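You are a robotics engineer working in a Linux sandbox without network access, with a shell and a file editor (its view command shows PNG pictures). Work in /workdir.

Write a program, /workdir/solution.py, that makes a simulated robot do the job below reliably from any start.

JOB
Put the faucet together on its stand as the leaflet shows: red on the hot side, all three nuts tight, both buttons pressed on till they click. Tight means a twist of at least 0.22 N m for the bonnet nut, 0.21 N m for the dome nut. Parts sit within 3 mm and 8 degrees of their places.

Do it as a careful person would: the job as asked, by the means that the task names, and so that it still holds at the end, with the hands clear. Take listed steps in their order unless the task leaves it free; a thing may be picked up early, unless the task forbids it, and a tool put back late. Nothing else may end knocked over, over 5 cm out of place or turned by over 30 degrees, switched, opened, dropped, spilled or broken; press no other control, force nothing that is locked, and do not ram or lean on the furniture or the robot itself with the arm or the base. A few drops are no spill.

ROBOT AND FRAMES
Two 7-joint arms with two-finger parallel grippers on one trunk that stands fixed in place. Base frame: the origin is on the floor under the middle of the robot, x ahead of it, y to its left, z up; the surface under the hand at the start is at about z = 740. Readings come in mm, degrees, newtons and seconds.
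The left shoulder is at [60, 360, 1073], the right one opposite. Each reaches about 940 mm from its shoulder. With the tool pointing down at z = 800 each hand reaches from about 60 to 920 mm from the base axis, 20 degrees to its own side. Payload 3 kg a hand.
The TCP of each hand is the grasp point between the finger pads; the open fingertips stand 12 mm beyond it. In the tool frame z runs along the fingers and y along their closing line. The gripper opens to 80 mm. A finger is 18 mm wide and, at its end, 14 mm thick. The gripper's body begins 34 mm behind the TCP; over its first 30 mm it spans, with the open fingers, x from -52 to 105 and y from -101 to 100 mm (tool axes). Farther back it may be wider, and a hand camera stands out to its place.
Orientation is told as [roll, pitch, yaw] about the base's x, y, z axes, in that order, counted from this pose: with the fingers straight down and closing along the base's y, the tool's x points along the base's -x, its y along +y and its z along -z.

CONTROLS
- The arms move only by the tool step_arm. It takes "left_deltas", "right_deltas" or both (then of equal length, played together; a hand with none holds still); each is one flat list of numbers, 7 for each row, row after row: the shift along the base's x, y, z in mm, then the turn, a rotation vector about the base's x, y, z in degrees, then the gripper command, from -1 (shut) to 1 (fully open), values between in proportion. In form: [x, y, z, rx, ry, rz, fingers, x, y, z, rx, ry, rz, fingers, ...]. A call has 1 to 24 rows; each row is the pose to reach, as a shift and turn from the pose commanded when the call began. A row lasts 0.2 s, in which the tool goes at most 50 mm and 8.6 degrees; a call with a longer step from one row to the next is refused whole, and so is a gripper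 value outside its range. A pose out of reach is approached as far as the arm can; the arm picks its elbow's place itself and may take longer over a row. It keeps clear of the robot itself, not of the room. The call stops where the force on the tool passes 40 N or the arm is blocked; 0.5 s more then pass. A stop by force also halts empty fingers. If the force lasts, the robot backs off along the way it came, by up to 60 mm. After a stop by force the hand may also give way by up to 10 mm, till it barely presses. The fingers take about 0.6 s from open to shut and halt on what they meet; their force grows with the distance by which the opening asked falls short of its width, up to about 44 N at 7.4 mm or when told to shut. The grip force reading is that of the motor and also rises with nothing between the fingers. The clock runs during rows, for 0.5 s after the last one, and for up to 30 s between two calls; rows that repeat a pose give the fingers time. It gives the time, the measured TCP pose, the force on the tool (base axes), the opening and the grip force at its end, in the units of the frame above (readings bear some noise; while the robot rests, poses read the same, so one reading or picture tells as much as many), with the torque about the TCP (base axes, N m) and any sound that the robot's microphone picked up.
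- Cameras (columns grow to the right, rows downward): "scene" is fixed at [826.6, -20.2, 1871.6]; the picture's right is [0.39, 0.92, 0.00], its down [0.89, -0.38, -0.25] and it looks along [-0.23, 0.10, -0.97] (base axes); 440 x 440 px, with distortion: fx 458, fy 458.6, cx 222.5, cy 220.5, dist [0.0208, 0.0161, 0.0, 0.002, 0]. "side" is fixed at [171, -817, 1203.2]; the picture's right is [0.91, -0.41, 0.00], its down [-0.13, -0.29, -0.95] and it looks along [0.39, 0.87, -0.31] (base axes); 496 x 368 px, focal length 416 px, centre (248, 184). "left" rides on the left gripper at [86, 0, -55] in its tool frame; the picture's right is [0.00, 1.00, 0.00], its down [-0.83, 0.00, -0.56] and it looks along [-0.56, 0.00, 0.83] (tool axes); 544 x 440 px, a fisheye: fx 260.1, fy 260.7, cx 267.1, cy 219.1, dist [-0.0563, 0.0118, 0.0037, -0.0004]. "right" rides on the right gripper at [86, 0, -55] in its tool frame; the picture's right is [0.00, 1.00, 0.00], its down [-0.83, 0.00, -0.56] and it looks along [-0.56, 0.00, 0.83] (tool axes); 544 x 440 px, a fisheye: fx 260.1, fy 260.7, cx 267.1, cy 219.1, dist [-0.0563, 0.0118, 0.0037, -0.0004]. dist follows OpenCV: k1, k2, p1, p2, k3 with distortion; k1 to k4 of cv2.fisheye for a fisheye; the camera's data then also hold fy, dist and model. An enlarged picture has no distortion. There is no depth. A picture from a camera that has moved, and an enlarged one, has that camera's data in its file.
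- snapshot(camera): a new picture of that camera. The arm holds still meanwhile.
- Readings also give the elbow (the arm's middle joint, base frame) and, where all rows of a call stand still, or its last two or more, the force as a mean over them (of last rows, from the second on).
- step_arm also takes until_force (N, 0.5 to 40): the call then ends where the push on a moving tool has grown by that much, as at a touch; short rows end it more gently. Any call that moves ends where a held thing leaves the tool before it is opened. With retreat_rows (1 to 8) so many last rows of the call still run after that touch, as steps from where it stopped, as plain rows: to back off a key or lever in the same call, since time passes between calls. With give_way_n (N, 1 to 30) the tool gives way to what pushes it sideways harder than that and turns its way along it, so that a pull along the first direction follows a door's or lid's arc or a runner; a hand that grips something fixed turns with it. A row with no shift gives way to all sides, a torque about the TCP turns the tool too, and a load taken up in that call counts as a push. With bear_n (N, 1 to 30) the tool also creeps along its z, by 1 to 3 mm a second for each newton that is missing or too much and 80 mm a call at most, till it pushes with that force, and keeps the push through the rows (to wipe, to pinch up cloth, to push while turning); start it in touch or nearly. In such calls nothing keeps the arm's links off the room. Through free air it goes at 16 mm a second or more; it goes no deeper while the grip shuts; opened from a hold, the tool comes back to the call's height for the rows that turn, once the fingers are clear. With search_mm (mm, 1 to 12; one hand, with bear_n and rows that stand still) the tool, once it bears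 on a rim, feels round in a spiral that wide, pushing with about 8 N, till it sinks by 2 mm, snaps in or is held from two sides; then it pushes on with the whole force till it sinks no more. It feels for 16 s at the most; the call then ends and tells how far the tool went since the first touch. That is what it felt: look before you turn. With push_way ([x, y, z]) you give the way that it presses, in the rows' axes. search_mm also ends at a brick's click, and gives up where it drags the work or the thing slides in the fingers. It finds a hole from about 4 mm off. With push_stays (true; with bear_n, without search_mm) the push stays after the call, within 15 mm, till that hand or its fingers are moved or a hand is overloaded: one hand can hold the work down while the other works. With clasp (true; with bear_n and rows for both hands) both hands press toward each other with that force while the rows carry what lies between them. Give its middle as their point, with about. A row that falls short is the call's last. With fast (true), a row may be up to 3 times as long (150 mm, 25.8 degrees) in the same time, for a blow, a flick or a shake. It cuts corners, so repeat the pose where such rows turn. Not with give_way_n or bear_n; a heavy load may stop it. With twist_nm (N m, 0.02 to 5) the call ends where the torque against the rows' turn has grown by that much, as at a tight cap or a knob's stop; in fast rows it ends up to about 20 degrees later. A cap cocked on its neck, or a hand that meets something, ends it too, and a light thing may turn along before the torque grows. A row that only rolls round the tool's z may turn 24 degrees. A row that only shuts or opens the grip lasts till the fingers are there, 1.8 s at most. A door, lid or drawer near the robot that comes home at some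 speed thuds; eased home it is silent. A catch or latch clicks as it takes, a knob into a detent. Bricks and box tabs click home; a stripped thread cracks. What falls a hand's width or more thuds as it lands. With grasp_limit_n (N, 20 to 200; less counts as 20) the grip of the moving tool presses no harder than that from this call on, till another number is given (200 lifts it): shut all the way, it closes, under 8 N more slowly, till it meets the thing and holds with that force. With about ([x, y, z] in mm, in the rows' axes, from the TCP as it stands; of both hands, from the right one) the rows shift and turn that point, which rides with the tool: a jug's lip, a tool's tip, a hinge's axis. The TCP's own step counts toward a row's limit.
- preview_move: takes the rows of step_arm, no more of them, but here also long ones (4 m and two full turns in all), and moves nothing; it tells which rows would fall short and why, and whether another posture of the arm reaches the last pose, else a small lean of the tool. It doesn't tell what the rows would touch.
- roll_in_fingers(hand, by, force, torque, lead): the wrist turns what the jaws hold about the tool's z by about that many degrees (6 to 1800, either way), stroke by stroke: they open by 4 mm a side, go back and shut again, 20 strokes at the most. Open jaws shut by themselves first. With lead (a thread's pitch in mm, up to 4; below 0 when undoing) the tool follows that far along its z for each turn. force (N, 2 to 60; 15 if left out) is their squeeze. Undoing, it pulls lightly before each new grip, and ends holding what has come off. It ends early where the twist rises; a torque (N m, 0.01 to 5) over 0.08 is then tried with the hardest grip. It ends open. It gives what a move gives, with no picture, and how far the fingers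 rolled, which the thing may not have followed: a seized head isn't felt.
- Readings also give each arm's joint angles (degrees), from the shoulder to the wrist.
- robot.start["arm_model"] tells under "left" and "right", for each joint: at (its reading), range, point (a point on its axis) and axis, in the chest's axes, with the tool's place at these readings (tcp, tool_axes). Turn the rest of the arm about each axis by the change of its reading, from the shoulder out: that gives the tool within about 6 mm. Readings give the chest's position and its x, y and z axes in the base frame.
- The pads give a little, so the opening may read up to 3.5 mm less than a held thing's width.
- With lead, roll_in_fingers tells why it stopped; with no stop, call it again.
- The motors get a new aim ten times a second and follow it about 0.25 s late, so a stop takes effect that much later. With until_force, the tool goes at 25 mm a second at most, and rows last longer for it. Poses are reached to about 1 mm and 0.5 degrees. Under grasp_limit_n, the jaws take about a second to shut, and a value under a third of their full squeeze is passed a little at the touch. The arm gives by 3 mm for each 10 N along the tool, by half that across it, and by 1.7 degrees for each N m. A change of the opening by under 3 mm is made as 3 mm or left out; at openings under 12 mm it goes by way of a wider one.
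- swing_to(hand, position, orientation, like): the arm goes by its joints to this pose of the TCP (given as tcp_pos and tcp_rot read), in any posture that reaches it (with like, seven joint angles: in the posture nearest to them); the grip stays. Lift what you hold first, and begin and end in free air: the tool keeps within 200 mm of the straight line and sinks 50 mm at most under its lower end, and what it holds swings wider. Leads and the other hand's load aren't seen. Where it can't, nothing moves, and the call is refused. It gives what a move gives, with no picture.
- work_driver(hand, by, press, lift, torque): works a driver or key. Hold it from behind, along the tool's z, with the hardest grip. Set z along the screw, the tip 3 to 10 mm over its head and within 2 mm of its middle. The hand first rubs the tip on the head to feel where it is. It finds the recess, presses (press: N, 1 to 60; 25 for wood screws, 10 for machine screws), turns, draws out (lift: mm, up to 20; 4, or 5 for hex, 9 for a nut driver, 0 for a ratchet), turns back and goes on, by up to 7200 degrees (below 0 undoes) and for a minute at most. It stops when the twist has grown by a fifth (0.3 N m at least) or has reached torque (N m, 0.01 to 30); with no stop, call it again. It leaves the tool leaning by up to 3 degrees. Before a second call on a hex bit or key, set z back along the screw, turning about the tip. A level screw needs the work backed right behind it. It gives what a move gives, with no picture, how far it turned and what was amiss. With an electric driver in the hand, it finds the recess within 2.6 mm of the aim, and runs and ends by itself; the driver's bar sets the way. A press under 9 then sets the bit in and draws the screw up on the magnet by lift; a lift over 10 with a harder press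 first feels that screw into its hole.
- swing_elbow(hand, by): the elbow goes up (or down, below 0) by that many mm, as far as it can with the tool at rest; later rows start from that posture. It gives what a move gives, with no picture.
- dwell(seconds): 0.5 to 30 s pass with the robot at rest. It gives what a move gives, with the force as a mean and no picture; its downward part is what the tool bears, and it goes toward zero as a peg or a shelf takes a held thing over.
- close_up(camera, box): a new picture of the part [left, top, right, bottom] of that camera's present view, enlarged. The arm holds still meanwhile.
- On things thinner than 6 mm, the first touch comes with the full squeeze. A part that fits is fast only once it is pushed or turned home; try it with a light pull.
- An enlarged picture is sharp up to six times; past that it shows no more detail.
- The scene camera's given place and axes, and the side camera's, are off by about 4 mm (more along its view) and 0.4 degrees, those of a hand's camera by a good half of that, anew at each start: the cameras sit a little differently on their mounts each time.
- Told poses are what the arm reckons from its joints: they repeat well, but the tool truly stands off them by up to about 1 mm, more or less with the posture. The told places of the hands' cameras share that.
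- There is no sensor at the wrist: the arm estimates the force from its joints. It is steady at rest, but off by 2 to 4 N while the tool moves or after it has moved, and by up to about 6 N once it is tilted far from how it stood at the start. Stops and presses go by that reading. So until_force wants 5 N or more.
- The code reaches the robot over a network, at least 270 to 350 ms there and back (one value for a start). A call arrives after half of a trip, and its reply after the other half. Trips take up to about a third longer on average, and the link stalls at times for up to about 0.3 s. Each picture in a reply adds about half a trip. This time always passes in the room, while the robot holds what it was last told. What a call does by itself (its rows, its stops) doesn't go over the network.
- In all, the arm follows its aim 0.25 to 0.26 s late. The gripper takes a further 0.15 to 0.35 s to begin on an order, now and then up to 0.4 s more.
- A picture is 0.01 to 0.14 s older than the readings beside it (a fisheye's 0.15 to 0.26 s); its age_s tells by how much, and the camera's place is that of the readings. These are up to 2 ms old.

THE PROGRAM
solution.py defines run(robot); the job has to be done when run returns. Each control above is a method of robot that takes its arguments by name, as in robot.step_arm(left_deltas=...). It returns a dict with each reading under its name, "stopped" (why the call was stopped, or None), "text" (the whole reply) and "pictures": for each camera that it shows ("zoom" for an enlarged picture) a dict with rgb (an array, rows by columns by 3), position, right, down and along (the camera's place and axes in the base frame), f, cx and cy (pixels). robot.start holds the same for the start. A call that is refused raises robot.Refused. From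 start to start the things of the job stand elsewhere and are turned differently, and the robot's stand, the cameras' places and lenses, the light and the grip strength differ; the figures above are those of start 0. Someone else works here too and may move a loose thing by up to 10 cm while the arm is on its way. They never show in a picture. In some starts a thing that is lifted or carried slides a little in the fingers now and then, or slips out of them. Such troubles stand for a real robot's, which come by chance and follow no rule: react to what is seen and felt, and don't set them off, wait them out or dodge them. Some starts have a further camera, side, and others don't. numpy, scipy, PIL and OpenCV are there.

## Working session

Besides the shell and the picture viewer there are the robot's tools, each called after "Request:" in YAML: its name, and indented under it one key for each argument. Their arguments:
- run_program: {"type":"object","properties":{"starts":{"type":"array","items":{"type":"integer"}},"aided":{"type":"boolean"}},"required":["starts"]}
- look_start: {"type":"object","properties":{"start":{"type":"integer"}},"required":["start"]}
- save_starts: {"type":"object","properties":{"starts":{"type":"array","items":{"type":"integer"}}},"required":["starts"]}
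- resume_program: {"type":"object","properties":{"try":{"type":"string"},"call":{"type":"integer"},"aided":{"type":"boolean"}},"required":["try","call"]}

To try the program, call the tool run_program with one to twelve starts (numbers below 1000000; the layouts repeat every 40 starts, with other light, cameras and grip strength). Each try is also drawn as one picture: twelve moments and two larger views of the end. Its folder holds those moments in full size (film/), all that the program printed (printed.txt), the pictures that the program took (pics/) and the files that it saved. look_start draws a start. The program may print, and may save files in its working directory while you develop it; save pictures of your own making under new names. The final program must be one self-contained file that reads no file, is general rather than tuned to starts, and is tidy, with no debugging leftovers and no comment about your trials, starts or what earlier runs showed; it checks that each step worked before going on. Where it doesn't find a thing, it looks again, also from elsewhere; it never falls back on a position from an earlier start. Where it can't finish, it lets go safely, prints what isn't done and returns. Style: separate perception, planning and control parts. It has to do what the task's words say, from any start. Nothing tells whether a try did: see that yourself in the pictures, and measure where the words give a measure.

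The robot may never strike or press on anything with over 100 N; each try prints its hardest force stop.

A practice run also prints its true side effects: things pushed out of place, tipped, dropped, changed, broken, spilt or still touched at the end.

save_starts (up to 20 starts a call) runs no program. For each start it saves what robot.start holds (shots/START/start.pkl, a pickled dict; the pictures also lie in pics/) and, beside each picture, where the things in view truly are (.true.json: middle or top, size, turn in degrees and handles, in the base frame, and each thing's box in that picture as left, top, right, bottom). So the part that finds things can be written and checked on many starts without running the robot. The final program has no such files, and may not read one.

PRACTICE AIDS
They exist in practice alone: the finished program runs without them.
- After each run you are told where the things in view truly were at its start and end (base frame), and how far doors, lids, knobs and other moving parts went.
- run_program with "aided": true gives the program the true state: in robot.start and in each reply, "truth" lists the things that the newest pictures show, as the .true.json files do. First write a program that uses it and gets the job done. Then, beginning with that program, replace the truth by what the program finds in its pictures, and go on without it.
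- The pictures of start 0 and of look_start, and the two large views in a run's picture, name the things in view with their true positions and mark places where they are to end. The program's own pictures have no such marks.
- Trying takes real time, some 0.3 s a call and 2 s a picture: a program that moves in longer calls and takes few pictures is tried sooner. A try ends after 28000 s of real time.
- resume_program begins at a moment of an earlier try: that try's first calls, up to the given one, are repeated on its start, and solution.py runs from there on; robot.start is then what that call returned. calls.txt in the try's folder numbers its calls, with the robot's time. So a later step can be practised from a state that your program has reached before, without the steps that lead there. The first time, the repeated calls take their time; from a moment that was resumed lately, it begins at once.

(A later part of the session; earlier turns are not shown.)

```bash
cd /workdir/dev; cat p4_planning.py
```

```text
# ======================================================================== planning

TRAVEL_Z = 898.0        # the hand and its load pass over everything on the table at this height
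MOST_STRETCH, EASY_STRETCH = 717.0, 660.0       # from the shoulder to the wrist
LEAST_STRETCH, CRAMPED_STRETCH = 220.0, 330.0
MOST_TWIST, EASY_TWIST = 152.0, 110.0           # of the last joint, from the middle of its range
LEAST_FLEX, EASY_FLEX = 22.0, 40.0              # between the forearm and the tool
LIGHT_PUSH, FIRM_PUSH = 10.0, 34.0
QUARTER_TURN = 20.0     # the cost of leaving a part a quarter turn from upright
MAKESHIFT = 70.0        # the cost of letting go of a part so that it may tip over

# Where each part is gripped: the height of the TCP over the part's foot, and the part's width there.
GRIPS = {GASKET: (11.5, 55), PLATE: (14, 55), SEAT: (17, 20), BONNET: (18, 35), DOME: (14.5, 28), SLEEVE: (31, 45),
         HANDLE: (18, 40), ROD: (110, 14.6), SPOUT: (42, 30),
         **{shape: (48, 8) for shape in CARTRIDGES.values()}, **{shape: (14, 22) for shape in BUTTONS.values()}}


class Reach:
    """What an arm can reach with its elbow up."""
    UPPER_ARM, FOREARM, WRIST_LINK, HAND = 327.0, 393.0, 88.0, 207.0

    def __init__(self, start, side):
        model = start['arm_model'][side]
        self.shoulder = np.array(start['chest position']) + np.array(model['point'][0]) @ start['chest axes']
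        self.middle_twist = np.mean(model['range'][6]) * np.sign(np.dot(model['axis'][6], model['tool_axes'][2]) * -1)

    def bend(self, pose, swivel=0.0):
        """With the elbow swung so far aside: the wrist, the forearm's direction and that on to the tool's axis."""
        fingers = pose[:3, 2]
        wrist = flange = pose[:3, 3] - self.HAND * fingers
        for _ in range(3):
            stretch, way = np.linalg.norm(wrist - self.shoulder), unit(wrist - self.shoulder)
            cosine = (self.FOREARM ** 2 + stretch ** 2 - self.UPPER_ARM ** 2) / (2 * self.FOREARM * stretch)
            dip, aside = np.arccos(min(cosine, 1.0)) - np.radians(12), np.radians(swivel)
            down = unit(way * way[2] - Z)
            forearm = way * np.cos(dip) + (down * np.cos(aside) + np.cross(way, down) * np.sin(aside)) * np.sin(dip)
            link = unit(forearm - (forearm @ fingers) * fingers)
            wrist = flange - self.WRIST_LINK * link
        return wrist, forearm, link

    def posture(self, pose):
        """The stretch, the twist and the flex with which the arm holds the tool in a pose."""
        wrist, forearm, link = self.bend(pose)
        twist = np.degrees(np.arctan2(np.cross(link, pose[:3, 0]) @ pose[:3, 2], -link @ pose[:3, 0]))
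        flex = np.degrees(np.arccos(forearm @ pose[:3, 2])) * (link[:2] @ (wrist - self.shoulder)[:2] > 0)
        return np.linalg.norm(wrist - self.shoulder), wrap(twist - self.middle_twist), flex

    def limbs(self, pose):
        """The room that the wrist and the forearm may take, wherever the arm puts its elbow."""
        solids = []
        for swivel in (-32, 0, 32):
            wrist, forearm, link = self.bend(pose, swivel)
            hinge = np.cross(link, pose[:3, 2])
            solids += [Cylinder(wrist - 45 * hinge, wrist + 40 * hinge, 50),
                       Cylinder(wrist + 40 * hinge, wrist + 130 * hinge, 56),
                       Cylinder(wrist, wrist - 300 * forearm, 52),
                       Cylinder(wrist + 80 * hinge, wrist + 40 * hinge - 170 * forearm, 45),
                       Cylinder(wrist, wrist + (self.WRIST_LINK + 45) * link, 52)]
        return solids

    def cost(self, pose, room=0.0):
        """How awkward a pose is; infinite if it is out of reach or leaves less room than asked to twist."""
        stretch, twist, flex = self.posture(pose)
        twist = abs(twist) + room
        if not LEAST_STRETCH < stretch < MOST_STRETCH or twist > MOST_TWIST or flex < LEAST_FLEX:
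            return np.inf
        return (stretch / 600 + 3 * ramp(stretch, EASY_STRETCH, MOST_STRETCH)
                + 2 * ramp(stretch, CRAMPED_STRETCH, LEAST_STRETCH) + 2 * ramp(flex, EASY_FLEX, LEAST_FLEX)
                + twist / 200 + 2 * ramp(twist, EASY_TWIST, MOST_TWIST))

    def route(self, start, goal, step=45.0):
        """Poses along the straight line to a goal that turn the way round which the last joint allows."""
        first, last = start[:3, :3], goal[:3, :3]
        swing = rotvec_of(turn_between(first[:, 2], last[:, 2]))
        roll = rotvec_of(last @ (turn(swing) @ first).T) @ -last[:, 2]
        unrolled = self.posture(frame(goal[:3, 3], turn(swing) @ first))[1]
        drift = wrap(unrolled - self.posture(start)[1])
        wanted = self.posture(goal)[1] - self.posture(start)[1] - drift
        roll += 360 * round((wanted - roll) / 360) * (abs(roll) > 25)
        shift = goal[:3, 3] - start[:3, 3]
        count = int(np.ceil(max(1, np.linalg.norm(shift) / step, np.hypot(np.linalg.norm(swing), roll) / 8)))
        return [frame(start[:3, 3] + share * shift, turn(share * swing) @ first @ turn(-Z * share * roll))
                for share in np.arange(1, count + 1) / count]


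@dataclass(eq=False)
class Grasp:
    pose: np.ndarray        # of the tool, in the part's frame
    width: float
    cost: float = 0.0
    play: float = 12.0      # how much wider than the part the fingers open

    @property
    def opening(self):
        return self.width + self.play


def tool_pose(position, yaw=0.0, lean=0.0):
    """The tool pointing down, then leaning about its closing line (above 0: the camera rises)."""
    return frame(position, turn(Z * yaw) @ turn(Y * lean) @ TOOL_DOWN)


def plain_grasps(shape, spacing=15.0):
    """The grasps with which a part can be put in its place."""
    height, width = GRIPS[shape]
    if shape in (GASKET, PLATE):        # at the middle: held to one side, they wedge on the post
        return [Grasp(tool_pose((3.5, 0, height), yaw), width) for yaw in (90, -90)]
    if shape is SPOUT:                  # leaning away from the hand that holds the tube
        return [Grasp(tool_pose(Z * height, 180, -10), width)]
    return [Grasp(tool_pose(Z * height, yaw), width) for yaw in np.arange(0, 360, spacing)]


def tube_grasp(spout, index=3, share=0.63, way=1, roll=0):
    """From above on a lying spout's tube; with way 1 the camera is on the outlet's side."""
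    up, tube = Y * np.sign(spout.pose[2, 1]), SPOUT.solids[index]
    axes = np.stack([way * tube.axis, np.cross(-up, way * tube.axis), -up], 1)
    middle = frame(tube.start + share * (tube.end - tube.start), axes @ turn(X * roll))
    return Grasp(middle @ frame(Z * -4), 2 * tube.radius, abs(roll) / 10 + (index == 4))


def righting_grasps(shape):
    """From above on a part that has fallen over, with the closing line across its axis."""
    part = shape.part
    width = GRIPS[part][1]
    if shape.round:
        middle = frame(Z * min(part.height / 2, part.height - 8.5), turn(X * 180))
        return [Grasp(middle @ tool_pose(Z * 6, yaw), width) for yaw in range(0, 360, 15)]
    spots = [(11, 20), (40, 8)] if part in CARTRIDGES.values() else [(107 if part is ROD else part.height / 2, width)]
    return [Grasp(frame(Z * z, turn(X * -90)) @ tool_pose(Z * 6, yaw), width) for z, width in spots for yaw in (90, -90)]


def upright_grasps(thing):
    """All grasps from straight above with which a part can be taken from where it lies."""
    if thing.shape is SPOUT:
        up = np.sign(thing.pose[2, 1])
        return [tube_grasp(thing, *spot, way, roll) for spot in ((2, 0.45), (2, 0.8), (3, 0.5), (4, 0.5))
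                for way in (1, -1) for roll in (0, 15, -15)] + \
               [Grasp(frame((0, 4 * up, 24.5), np.stack([way * up * X, way * Z, -up * Y], 1)), 49, 1.0) for way in (1, -1)]
    if thing.shape in (GASKET, PLATE):      # across the strip, or over one end with a finger in the big hole
        height, width = GRIPS[thing.shape]
        return [Grasp(tool_pose((3.5, y, height), yaw), width, abs(y) / 40)
                for y in (-60, -48, -24, 0, 24, 48, 60) for yaw in (90, -90)] + \
               [Grasp(tool_pose((0, y, height + 1), yaw), 20.5, 3.0, 8.5) for y in (72.5, -72.5) for yaw in (0, 180)]
    return righting_grasps(thing.shape) if thing.shape.tumbled_from else plain_grasps(thing.shape, 7.5)


def leaned(grasp, lean, corner):
    """The grasp, leaning about its closing line, and holding so many mm toward the pads' lower corners."""
    pad = frame((np.sign(lean) * corner, 0, max(6, 5 + abs(lean) / 12 + corner / 4)))
    return replace(grasp, pose=grasp.pose @ frame(Z * 6, turn(Y * lean)) @ inverse(pad),
                   cost=grasp.cost + abs(lean) / 10 + 2 * (corner > 2))


def off_the_table(thing, grasp):
    """The grasp, drawn back as far as the hand needs to stay off the table; none if that is too far."""
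    rise = max(0.0, TABLE_Z + 1 - lowest_point(thing.pose @ grasp.pose, grasp.opening))
    if rise < (3.5 if thing.shape.part.round else 6):
        return replace(grasp, pose=shifted(grasp.pose, thing.pose[2, :3] * rise))
    return None


def carrying_grasps(thing):
    """All grasps with which a part can be taken from where it lies, leaning ones too."""
    leans = [(0, 0)] + [(way * angle, 2 * (angle > 30)) for angle in range(12, 53, 4) for way in (1, -1)]
    leans += [(way * angle, 5) for angle in (32, 36, 40) for way in (1, -1) if thing.shape.height > 15]
    grasps = [off_the_table(thing, leaned(grasp, *lean)) for grasp in upright_grasps(thing) for lean in leans]
    return [grasp for grasp in grasps if grasp]


def fetching_grasps(thing):
    """The grasps with which a part can be taken on its way to the faucet."""
    if thing.shape is ROD:
        return carrying_grasps(thing)
    if thing.shape.part is ROD:     # leaning back over its knob
        return [grasp for grasp in carrying_grasps(thing) if grasp.pose[2, 2] < -0.6]
    if thing.shape.tumbled_from:
        return []
    return [tube_grasp(thing)] if thing.shape is SPOUT else plain_grasps(thing.shape)


def shifting_grasps(thing):
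    """The grasps with which a part can be set down elsewhere; those that right a fallen one cost least."""
    if thing.shape is ROD:
        return []
    if not thing.shape.tumbled_from:
        return carrying_grasps(thing)
    return [replace(grasp, cost=grasp.cost + cheapest(ways_to_rest(thing.shape, grasp))[0])
            for grasp in carrying_grasps(thing)]


class Obstacles:
    """The things around a place, as points, also lowered: what comes from above has to pass them."""
    DROPS = (0, 12, 25, 50, 80, 120)

    def __init__(self, things, place, span=260):
        self.things, self.points, self.owners = things, np.zeros((0, 3)), np.zeros(0, int)
        for index, thing in enumerate(things):
            skin = thing.skin[np.linalg.norm(thing.skin[:, :2] - place[:2], axis=1) < span]
            if len(skin):
                points = np.vstack([skin - Z * drop for drop in self.DROPS])
                points = points[points[:, 2] > TABLE_Z]
                points = points[np.unique(np.rint(points / 3) @ [1, 1e3, 1e6], return_index=True)[1]]
                self.points = np.vstack([self.points, points])
                self.owners = np.append(self.owners, np.full(len(points), index))

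    def clearance(self, body, above=-np.inf):
        """How near a body comes to the points above a height (30 at most), and to which thing."""
        local = carry(inverse(body.pose), self.points)
        best, owner = 30.0, None
        for solid in body.shape.solids:
            low, high = solid.bounds
            near = np.all((local > low - best) & (local < high + best), 1) & (self.points[:, 2] > above)
            if near.any():
                distances = solid.distance(local[near])
                if distances.min() < best:
                    best, owner = distances.min(), self.things[self.owners[near][distances.argmin()]]
        return best, owner

    @cached_property
    def tall(self):
        points = np.vstack([thing.skin for thing in self.things] + [np.zeros((0, 3))])
        return points[points[:, 2] > TABLE_Z + 25]

    def meet(self, solids):
        """Whether the table or something tall, near or far, touches one of the solids."""
        for solid in solids:
            low, high = solid.bounds
            near = self.tall[np.all((self.tall > low - 2) & (self.tall < high + 2), 1)]
            if low[2] < TABLE_Z + 15 or np.any(solid.distance(near) < 2):
                return True
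        return False

    def hide(self, tool, point):
        """Whether something stands between the hand's camera and a point."""
        ray = point + np.linspace(0.1, 1, 25)[:, None] * (carry(tool, (86, 0, -55)) - point)
        return any(thing.distance(ray).min() < 0 for thing in self.things)


def crowding(clearance):
    return np.inf if clearance < 1.5 else 4 * ramp(-clearance, -12, -1.5) ** 2


def corners_of(solids):
    return np.vstack([np.stack(np.meshgrid(*np.transpose(solid.bounds)), -1).reshape(-1, 3) for solid in solids])


FINGER_CORNERS, PALM_CORNERS = corners_of(gripper(0).solids[:3]), corners_of(PALM[:-1])


def lowest_point(pose, opening):
    """The height of the fingertips, or of the hand's body with 4 mm to spare."""
    fingers = np.vstack([(FINGER_CORNERS + Y * opening / 2) * (1, way, 1) for way in (1, -1)])
    return pose[2, 3] + min((fingers @ pose[2, :3]).min(), (PALM_CORNERS @ pose[2, :3]).min() - 4)


def rate_grasps(reach, thing, grasps, obstacles, enough=6):
    """The best of the grasps that are free and in reach, with their whole costs; also the things in the way."""
    costs = [grasp.cost + max(reach.cost(thing.pose @ grasp.pose),
                              reach.cost(at_height(thing.pose @ grasp.pose, TRAVEL_Z + 30))) for grasp in grasps]
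    rated, blockers = [], []
    for index in np.argsort(costs):
        if costs[index] == np.inf or (len(rated) >= enough and costs[index] > rated[enough - 1].cost):
            break
        grasp = grasps[index]
        tool = thing.pose @ grasp.pose
        for play in (12, 5) if grasp.play == 12 else [grasp.play]:
            clearance, blocker = obstacles.clearance(Thing(gripper(grasp.width + play), tool))
            if clearance > 4:
                break
        if crowding(clearance) == np.inf:
            blockers.append(blocker)
        elif lowest_point(tool, grasp.width + play) > TABLE_Z - 1 and not obstacles.meet(reach.limbs(tool)):
            cost = costs[index] + crowding(clearance) + (play < 12) + 2 * obstacles.hide(tool, tool[:3, 3] - Z * 5)
            rated = sorted([*rated, Grasp(grasp.pose, grasp.width, cost, play)], key=lambda other: other.cost)
    return rated, blockers


def tool_cost(reach, tool, opening, obstacles, room=0.0):
    """How awkward it is to come down to a pose, and to twist by room degrees either way there."""
    cost = max(reach.cost(tool, room), reach.cost(shifted(tool, Z * 100), room))
    if cost == np.inf or lowest_point(tool, opening) < TABLE_Z - 1 or obstacles.meet(reach.limbs(tool)):
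        return np.inf
    hands = [Thing(gripper(opening), shifted(tool, Z) @ frame(rotation=turn(Z * twist))) for twist in {-room, 0, room}]
    return cost + crowding(min(obstacles.clearance(hand)[0] for hand in hands) + 1.5)


def ways_to_rest(shape, grasp):
    """(cost, pose) in which a part can be let go over the table's origin with the hand clear of it, the best first.

    A part may be let go a little high or tilted. Failing all else, it is let go with the tool upright.
    """
    part, closing = shape.part, grasp.pose[:3, 1]
    rests = [(0, rest[:3, :3]) for rest in part.rests if part is not ROD]
    if part.round:
        rests += [(QUARTER_TURN, turn(X * 90) @ turn(Z * (way - heading(closing)))) for way in (0, 180)]
    if part in EITHER_WAY_UP or part in UPSIDE_DOWN:
        rests.append((2 * QUARTER_TURN * (part in UPSIDE_DOWN), turn(X * 180)))
    tilts = [(abs(tilt) / 3, turn(closing * tilt)) for tilt in ((0, 5, -5, 10, -10, 14, -14) if part.round else (0,))]
    choices = [(cost + more, rest @ tilt) for cost, rest in rests for more, tilt in tilts]
    ways = []
    for cost, rotation in [*choices, (MAKESHIFT, TOOL_DOWN @ grasp.pose[:3, :3].T)]:
        if rotation[2] @ grasp.pose[:3, 2] < -0.4:
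            pose = centred(shape, frame(-Z * (part.skin @ rotation[2]).min(), rotation))
            rise = max(0.0, -lowest_point(pose @ grasp.pose, grasp.opening))
            if rise < 6:
                ways.append((cost + rise / 2, shifted(pose, Z * rise)))
    return sorted(ways, key=lambda way: way[0])


def travel_height(tool, load=None):
    """The height of the TCP at which the hand, turned like this, and its load pass over everything."""
    lowest = lowest_point(tool, 40)
    if load is not None:
        lowest = min(lowest, carry(tool, load.skin)[:, 2].min())
    return TRAVEL_Z + tool[2, 3] - lowest


@dataclass(eq=False)
class Step:
    """A step of the leaflet. Heights are over the deck."""
    title: str
    shape: Shape
    place: tuple            # of the part's foot, in the stand's frame
    entry: float            # from this height down, its foot may touch the stand
    caught: float           # below this height, it has found its way in
    release: float          # the hand takes it down to this height, or as far as it goes
    top: float              # the height of the face that is pressed once it is home
    straddle: float = 0.0   # the opening of the fingers that press it
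    force: float = LIGHT_PUSH
    screwed: bool = False
    clicks: bool = False

    @property
    def part(self):
        return Thing(self.shape, frame(self.place))


def both_sides(title, shapes, foot, *numbers, **more):
    return [Step(f'{title} on the {side} side', shape, (0, y, foot), *numbers, **more)
            for side, y, shape in zip(('hot', 'cold'), (VALVE_Y, -VALVE_Y), shapes)]


STEPS = [
    Step('the gasket', GASKET, (0, 0, 0), 75, 72, 28.7, 3, 21, FIRM_PUSH),
    Step('the deck plate', PLATE, (0, 0, 3), 75, 28.8, 27, 13, 21),
    *both_sides('the valve seat', [SEAT] * 2, 4, 30, 28, 25, VALVE_TOP),
    *both_sides('the cartridge', CARTRIDGES.values(), 14, 30, 28.5, 12, 73, force=FIRM_PUSH),
    *both_sides('the bonnet nut', [BONNET] * 2, 21.5, 73, 29, 24, 37.5, 14, screwed=True),
    Step('the spout', SPOUT, (0, 0, 13.5), 75, 16.5, 11.5, 63, 14),
    Step('the dome nut', DOME, (0, 0, 63), 75, 74, 70, 81, screwed=True),
    *both_sides('the trim sleeve', [SLEEVE] * 2, 13, 73, 17, 11, 43, 14),
    *both_sides('the handle', [HANDLE] * 2, 43, 73, 47, 41, 67, 14),
    *both_sides('the button', BUTTONS.values(), 68, 73, 72, 66.5, 79, force=FIRM_PUSH, clicks=True),
    Step('the lift rod', ROD, (ROD_X, 0, -12), 32, -8, -14, 104),
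]


@dataclass(eq=False)
class Errand:
    """A hand takes a part with a grasp."""
    cost: float
    side: str
    thing: Thing
    grasp: Grasp


def cheapest(options):
    """Of (cost, ...) entries the one that costs least; an infinite cost if there is none."""
    return min(options, key=lambda option: option[0], default=(np.inf, None))


def opposite(side):
    return 'right' if side == 'left' else 'left'


class Planner:
    """Chooses hands, grasps and poses from what is known of the scene."""

    def __init__(self, scene, reaches):
        self.scene, self.reaches = scene, reaches
        self.failures = []      # the tool's poses in which grasps have gone wrong

    def obstacles(self, side, place, without=None, more=()):
        return Obstacles([*self.scene.things(side, without), *more], place)

    def grasps(self, side, thing, grasps, more=()):
        for tool in self.failures:
            grasps = [replace(grasp, cost=grasp.cost + 5 * alike(thing.pose @ grasp.pose, tool, 15, 25))
                      for grasp in grasps]
        return rate_grasps(self.reaches[side], thing, grasps, self.obstacles(side, thing.position, thing, more))

    def goal(self, side, step, grasp, thing=None):
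        """(cost, pose) in which a hand best brings a part to its place."""
        stand = self.scene.stand[side]
        goals = [stand @ frame((*step.place[:2], max(step.release, step.place[2]) + 2))]
        if step.shape.round:
            own = heading(-grasp.pose[:3, 0])
            goals = [goals[0] @ frame(rotation=turn(Z * (yaw - own))) for yaw in range(0, 360, 30)]
        obstacles = Obstacles(self.scene.things(side, thing, STEPS.index(step)), goals[0][:3, 3])
        return cheapest([(tool_cost(self.reaches[side], goal @ grasp.pose, grasp.width + 7, obstacles, 45 * step.screwed)
                          + 2 * obstacles.hide(goal @ grasp.pose, goal[:3, 3] + Z * step.shape.height), goal)
                         for goal in goals])

    def meeting(self, side, grasp):
        """(cost, pose) in which a hand that holds the spout's tube best offers the hub to the other hand."""
        outward, up = (1 if side == 'left' else -1), -np.sign(grasp.pose[1, 2])
        axes = np.stack([up * outward * X, up * unit((0, outward, 1)), unit((0, -outward, 1))], 1)
        poses = [frame((x, 0, 1010), turn(Z * yaw) @ axes) @ frame((40, 0, -40))
                 for x in (500, 560) for yaw in range(-30, 31, 15)]
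        taking = plain_grasps(SPOUT)[0].pose
        return cheapest([(self.reaches[side].cost(pose @ grasp.pose) + self.reaches[opposite(side)].cost(pose @ taking),
                          pose) for pose in poses])

    def fetching(self, step):
        """The best errand that gets a step's part to its place, if there is one."""
        errands = []
        for thing in self.scene.lying(step.shape):
            for side in self.reaches:
                grasps = self.grasps(side, thing, fetching_grasps(thing))[0]
                for grasp in grasps[:1] if step.shape.round and step.shape is not ROD else grasps:
                    if thing.shape is SPOUT:
                        rest = self.meeting(side, grasp)[0] + self.goal(opposite(side), step, plain_grasps(SPOUT)[0], thing)[0]
                    else:
                        rest = self.goal(side, step, grasp, thing)[0]
                    errands.append(Errand(grasp.cost + rest, side, thing, grasp))
        return min((errand for errand in errands if errand.cost < np.inf), key=lambda errand: errand.cost, default=None)

    def faucet(self, side, steps):
        """The parts that some steps put on the stand."""
        return [Thing(step.shape, self.scene.stand[side] @ step.part.pose) for step in steps]

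    def free_spots(self, side, thing):
        """Places in front of the robot with room for a part and a hand, the best first."""
        others = [*self.scene.things(side, thing), *self.faucet(side, STEPS)]
        taken = cKDTree(np.vstack([other.skin[:, :2] for other in others]))
        spots = np.stack(np.meshgrid(np.arange(410, 680, 20), np.arange(-420, 421, 20), [TABLE_Z]), -1).reshape(-1, 3)
        room = taken.query(spots[:, :2])[0] - np.linalg.norm((thing.shape.skin - thing.shape.middle)[:, :2], axis=1).max()
        costs = np.abs(spots[:, 1]) / 200 + np.abs(spots[:, 0] - 450) / 200 - np.minimum(room, 70) / 25
        useful = (room > 15) & (np.linalg.norm(spots - thing.middle, axis=1) > 60)
        chosen = []
        for spot in spots[useful][np.argsort(costs[useful])]:
            if all(np.linalg.norm(spot - other) > 45 for other in chosen):
                chosen.append(spot)
        return chosen[:20]

    def resting_place(self, side, thing, grasp):
        """(cost, pose) in which a hand best lets go of a part on the table, or of the rod in its holder."""
        holders = [other.pose for other in self.scene.furniture if other.shape is HOLDER]
        if thing.shape is ROD and holders:
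            poses = [holders[0] @ frame(ROD_SOCKET, turn(Z * yaw)) for yaw in range(0, 360, 30)]
            return cheapest([(self.reaches[side].cost(pose @ grasp.pose), pose) for pose in poses])
        spots = self.free_spots(side, thing)
        for price, rest in ways_to_rest(thing.shape, grasp):
            for spot in spots:
                obstacles = self.obstacles(side, spot, thing)
                poses = [frame(spot, turn(Z * yaw)) @ rest
                         for yaw in (range(-60, 61, 30) if thing.shape is SPOUT else range(0, 360, 30))]
                best = cheapest([(price + tool_cost(self.reaches[side], pose @ grasp.pose, grasp.opening, obstacles), pose)
                                 for pose in poses])
                if best[0] < np.inf:
                    return best
        return np.inf, None

    def shifting(self, things, depth=2):
        """The best errand that moves one of the things to a free spot, or else one of those in their way."""
        errands, blockers = [], []
        for thing in things:
            for side in self.reaches:
                grasps, in_the_way = self.grasps(side, thing, shifting_grasps(thing))
                blockers += in_the_way
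                for grasp in grasps:
                    cost = self.resting_place(side, thing, grasp)[0]
                    if cost < MAKESHIFT:
                        errands.append(Errand(grasp.cost + cost, side, thing, grasp))
                        break
        blockers = [thing for thing in self.scene.loose if thing in blockers and thing.shape not in (ROD, GASKET)]
        if not errands and blockers and depth:
            return self.shifting(blockers, depth - 1)
        return min(errands, key=lambda errand: errand.cost, default=None)

    def shut_in(self):
        """The loose parts that no hand could fetch when their turn comes, with the faucet as it will then be."""
        order, things = [step.shape for step in STEPS], []
        for thing in self.scene.loose:
            index = order.index(thing.shape.part)
            later = [other for other in self.scene.loose
                     if other is not thing and order.index(other.shape.part) >= index]
            for side, reach in self.reaches.items():
                then = [Thing(STAND, self.scene.stand[side]), *self.faucet(side, STEPS[:index]), *self.scene.furniture]
                if rate_grasps(reach, thing, fetching_grasps(thing), Obstacles(then + later, thing.position), 1)[0]:
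                    break
            else:
                things.append(thing)
        return things

    def way_out(self, side, thing):
        """The least level shift that takes a lying part out from under the deck's edge."""
        stand = self.scene.stand[side]
        skin, (low, high) = carry(inverse(stand), thing.skin), STAND.solids[0].bounds
        skin = skin[skin[:, 2] < low[2]]
        shifts = [length * way for length in range(0, 60, 3) for way in (X, -X, Y, -Y)]
        return next((stand[:3, :3] @ shift for shift in shifts
                     if not np.all((skin + shift > low - 2.5)[:, :2] & (skin + shift < high + 2.5)[:, :2], 1).any()), 0 * X)

    def screwing(self, step):
        """(cost, side, pose) in which a hand best holds a nut that is home, in the middle of a stroke."""
        grasp = plain_grasps(step.shape)[0]
        goals = {side: self.goal(side, step, grasp) for side in self.reaches}
        return cheapest([(cost, side, at_height(goal, self.scene.stand[side][2, 3] + step.place[2]) @ grasp.pose)
                         for side, (cost, goal) in goals.items()])

    def pressing(self, step):
        """(cost, side, pose) in which a hand's fingertips best press on a part that is home."""
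        options = []
        for side, reach in self.reaches.items():
            spot = self.scene.stand[side] @ frame((*step.place[:2], step.top))
            if step.shape in (GASKET, PLATE):       # leaning, so that the hand's body clears the post
                tools = [spot @ tool_pose(0 * Z, yaw, 45) @ frame((9, 0, -FINGERTIP)) for yaw in (180, 165, 195, 0, 15, -15)]
                obstacles = Obstacles(self.scene.furniture + self.scene.loose, spot[:3, 3])
            else:
                tools = [spot @ tool_pose(Z * FINGERTIP, yaw) for yaw in range(0, 360, 30)]
                obstacles = Obstacles([thing for thing in self.scene.things(side)
                                       if thing.shape is STAND and step.place[1] or apart(thing.pose, spot) > 10], spot[:3, 3])
            options += [(tool_cost(reach, tool, step.straddle, obstacles) + index / 100, side, tool)
                        for index, tool in enumerate(tools)]
        return cheapest(options)
```

```bash
cd /workdir/dev; cat p5_control.py
```

```text
# ========================================================================= control

MOST_ROWS = 24
PARK_Z = 1060.0
MOST_WINDING = 110.0        # of the first and third joints
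GIVE_PER_TORQUE = 1.7       # degrees for each N m


class Trouble(Exception):
    """Something didn't go as it should."""


class Link:
    """The robot, with its newest readings."""

    def __init__(self, robot):
        self.robot, self.readings = robot, dict(robot.start)
        self.clicks = 0         # how many it has heard

    def call(self, name, **arguments):
        try:
            reply = getattr(self.robot, name)(**arguments)
        except self.robot.Refused as refusal:
            raise Trouble(f'{name} was refused: {refusal}') from refusal
        self.readings.update(reply)
        self.clicks += any(line.startswith('heard') and ('snap' in line or 'click' in line)
                           for line in reply['text'].splitlines())
        return reply


class Arm:
    """One arm with its gripper and its camera."""

    def __init__(self, link, side):
        self.link, self.side = link, side
        self.outward = 1 if side == 'left' else -1
        self.reach, self.camera = Reach(link.readings, side), Camera()
        self.aim = self.pose            # the pose last asked for
        self.commanded = self.pose      # the pose that the robot counts its rows from
        self.fingers = 1.0              # the gripper's command
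        self.load, self.width = None, 0.0       # the thing in the fingers, in the tool frame, and its width there
        picture = link.readings['pictures'][side]
        self.lens = {key: picture[key] for key in ('f', 'cx', 'cy', 'dist')}
        self.picture_size = np.array(picture['rgb'].shape[1::-1])
        self.eye = inverse(self.pose) @ pose_of_picture(picture)

    def reading(self, name):
        return np.array(self.link.readings[f'{self.side}_{name}'])

    @property
    def pose(self):
        angles = Rotation.from_euler('xyz', self.reading('tcp_rot'), degrees=True)
        return frame(self.reading('tcp_pos'), angles.as_matrix() @ TOOL_DOWN)

    @property
    def opening(self):
        return float(self.reading('opening'))

    @property
    def hand(self):
        return Thing(gripper(self.opening), self.pose)

    @property
    def held(self):
        return Thing(self.load.shape, self.pose @ self.load.pose)

    @property
    def wound(self):
        """Whether the first and third joints have wound up against each other."""
        return np.abs(self.reading('joint angles')[[0, 2]]).max() > MOST_WINDING

    def rows(self, poses):
        origin = self.commanded
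        return [float(number) for pose in poses for number in
                (*(pose - origin)[:3, 3], *rotvec_of(pose[:3, :3] @ origin[:3, :3].T), self.fingers)]

    def follow(self, poses, **options):
        """Go through the poses, a row each; tells why the arm stopped, if it did."""
        for first in range(0, len(poses), MOST_ROWS - 4):
            part = poses[first:first + MOST_ROWS - 4]
            reply = self.link.call('step_arm', **{f'{self.side}_deltas': self.rows(part)}, **options)
            self.aim = self.commanded = self.pose if reply['stopped'] else part[-1]
            if reply['stopped']:
                return reply['stopped']
        return None

    def move(self, *goals, step=45.0):
        """Go straight to each goal in turn, through free air."""
        for way in (goals, goals[-1:]):
            poses = [self.aim]
            for goal in way:
                poses += self.reach.route(poses[-1], goal, step)
            stopped = self.follow(poses[1:])
            if stopped:
                raise Trouble(f'the {self.side} arm was stopped: {stopped}')
            if self.settle():
                return
            if np.linalg.norm((self.pose - goals[-1])[:3, 3]) > 15:
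                break
        self.aim = self.pose
        raise Trouble(f'the {self.side} arm fell short of a pose')

    def settle(self):
        """In free air: allow for how far the arm stands off its aim; tells whether that is little."""
        shift, twist = (self.pose - self.aim)[:3, 3], rotvec_of(self.pose[:3, :3] @ self.aim[:3, :3].T)
        arrived = np.linalg.norm(shift) < 2.5 and np.linalg.norm(twist) < 2
        share = 0.6 if arrived else 1.0
        arrived or log('  off', shift, twist)
        self.commanded = frame(self.aim[:3, 3] + share * shift, turn(share * twist) @ self.aim[:3, :3])
        if not arrived:
            self.aim = self.commanded
        return arrived

    def unwind(self):
        """High in free air: swing back to the usual posture."""
        if self.wound:
            joints = self.reading('joint angles')
            like = [wrap(joints[0] + joints[2]), joints[1] * np.sign(np.cos(np.radians(joints[2]))), 0, *joints[3:]]
            with suppress(Trouble):
                self.link.call('swing_to', hand=self.side, position=self.reading('tcp_pos').tolist(),
                               orientation=self.reading('tcp_rot').tolist(), like=[float(angle) for angle in like])
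                self.aim = self.commanded = self.pose
            log('  unwound', joints, self.reading('joint angles'))

    def travel(self, goal, step=45.0):
        """Go up, over everything on the table, and down to a goal."""
        height = max(travel_height(self.aim, self.load), travel_height(goal, self.load))
        way = [at_height(self.aim, height)] * bool(self.aim[2, 3] < height) + \
              [at_height(goal, height)] * bool(goal[2, 3] < height)
        self.move(*way, goal, step=step)

    def park(self):
        rest = tool_pose((380, 520 * self.outward, PARK_Z))
        if np.linalg.norm(self.aim - rest) > 10:
            self.travel(rest)
            self.unwind()

    def feel(self, shift, force=8.0, step=2.0):
        """Move by a shift till something is touched; tells whether something was."""
        start = self.aim
        stopped = self.follow(self.reach.route(start, shifted(start, shift), step), until_force=force)
        if stopped and 'line' in stopped:
            way = unit(shift)
            self.aim = self.commanded = shifted(start, way * (way @ (self.pose - start)[:3, 3]))
        return bool(stopped)

    def drive(self, tool, force):
        """Push the tool straight down to a pose, as far as a force takes it; tells how far it fell short."""
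        rest = self.reading('force')[2]
        for _ in range(int((self.pose - tool)[2, 3] / 8) + 8):
            miss, spare = (tool - self.pose)[:3, 3], force - (self.reading('force')[2] - rest)
            if miss[2] > -0.5 or spare < 1:
                break
            depth = max(miss[2], -10 if spare > 5 else -0.4 * spare)
            lead = (self.aim - tool)[:2, 3]
            aside = np.clip(lead + np.clip(0.7 * miss[:2], -0.8, 0.8), -1.8, 1.8) - lead
            if self.feel(np.append(aside, depth), max(5.0, spare), 1.5):
                break
        log('    drive', (self.pose - tool)[:3, 3], self.reading('force'))
        self.relax()
        return (self.pose - tool)[2, 3]

    def relax(self):
        """Stop pushing."""
        if np.linalg.norm((self.pose - self.aim)[:3, 3]) > 1:
            self.follow([frame(self.pose[:3, 3], self.aim[:3, :3])])

    def twist(self):
        """How hard a turn about the tool's z is resisted: by the torque, and by how far the arm gives."""
        lag = rotvec_of(self.pose[:3, :3].T @ self.aim[:3, :3])[2]
        return (-self.reading('wrist_torque') @ self.pose[:3, 2] + lag / GIVE_PER_TORQUE) / 2

    def set_opening(self, width):
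        """The fingers go to this opening during the next move."""
        self.fingers = float(np.clip(width / 40 - 1, -1, 1))

    def open(self, width):
        self.set_opening(width)
        self.load = None
        self.follow([self.aim])

    def shut(self, force=200.0):
        self.set_opening(0)
        self.follow([self.aim], grasp_limit_n=force)

    def grip(self, thing, width):
        """Shut the fingers on a thing."""
        self.shut()
        self.width = width
        if not self.holds():
            raise Trouble(f'the fingers missed the {thing.shape.name}')

    def holds(self):
        return self.fingers == -1 and self.width - 4.5 < self.opening < self.width + 2.5

    def rise(self):
        """Go straight up to where the hand is clear of everything."""
        self.relax()
        height = travel_height(self.aim, self.load)
        if self.aim[2, 3] < height:
            self.move(at_height(self.aim, height), step=20)

    def close_up(self, box):
        box = np.clip(np.rint(box), 0, np.tile(self.picture_size, 2)).astype(int)
        reply = self.link.call('close_up', camera=self.side, box=box.tolist())
        return View(reply['pictures']['zoom'], self.camera, self.hand)

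    def look(self, point, span):
        """A view of what lies within a span of a point."""
        ray = carry(inverse(self.pose @ self.eye), point)
        angle = np.arctan2(np.hypot(*ray[:2]), ray[2])
        bent = angle * (1 + np.dot(self.lens['dist'], angle ** np.array([2, 4, 6, 8])))
        centre = np.array([self.lens['cx'], self.lens['cy']]) + self.lens['f'] * bent * unit(ray[:2])
        half = self.lens['f'] * np.clip(np.arctan2(span, np.linalg.norm(ray)), 0.15, 0.7)
        centre = np.clip(centre, half, self.picture_size - half)
        return self.close_up([*(centre - half), *(centre + half)])
```

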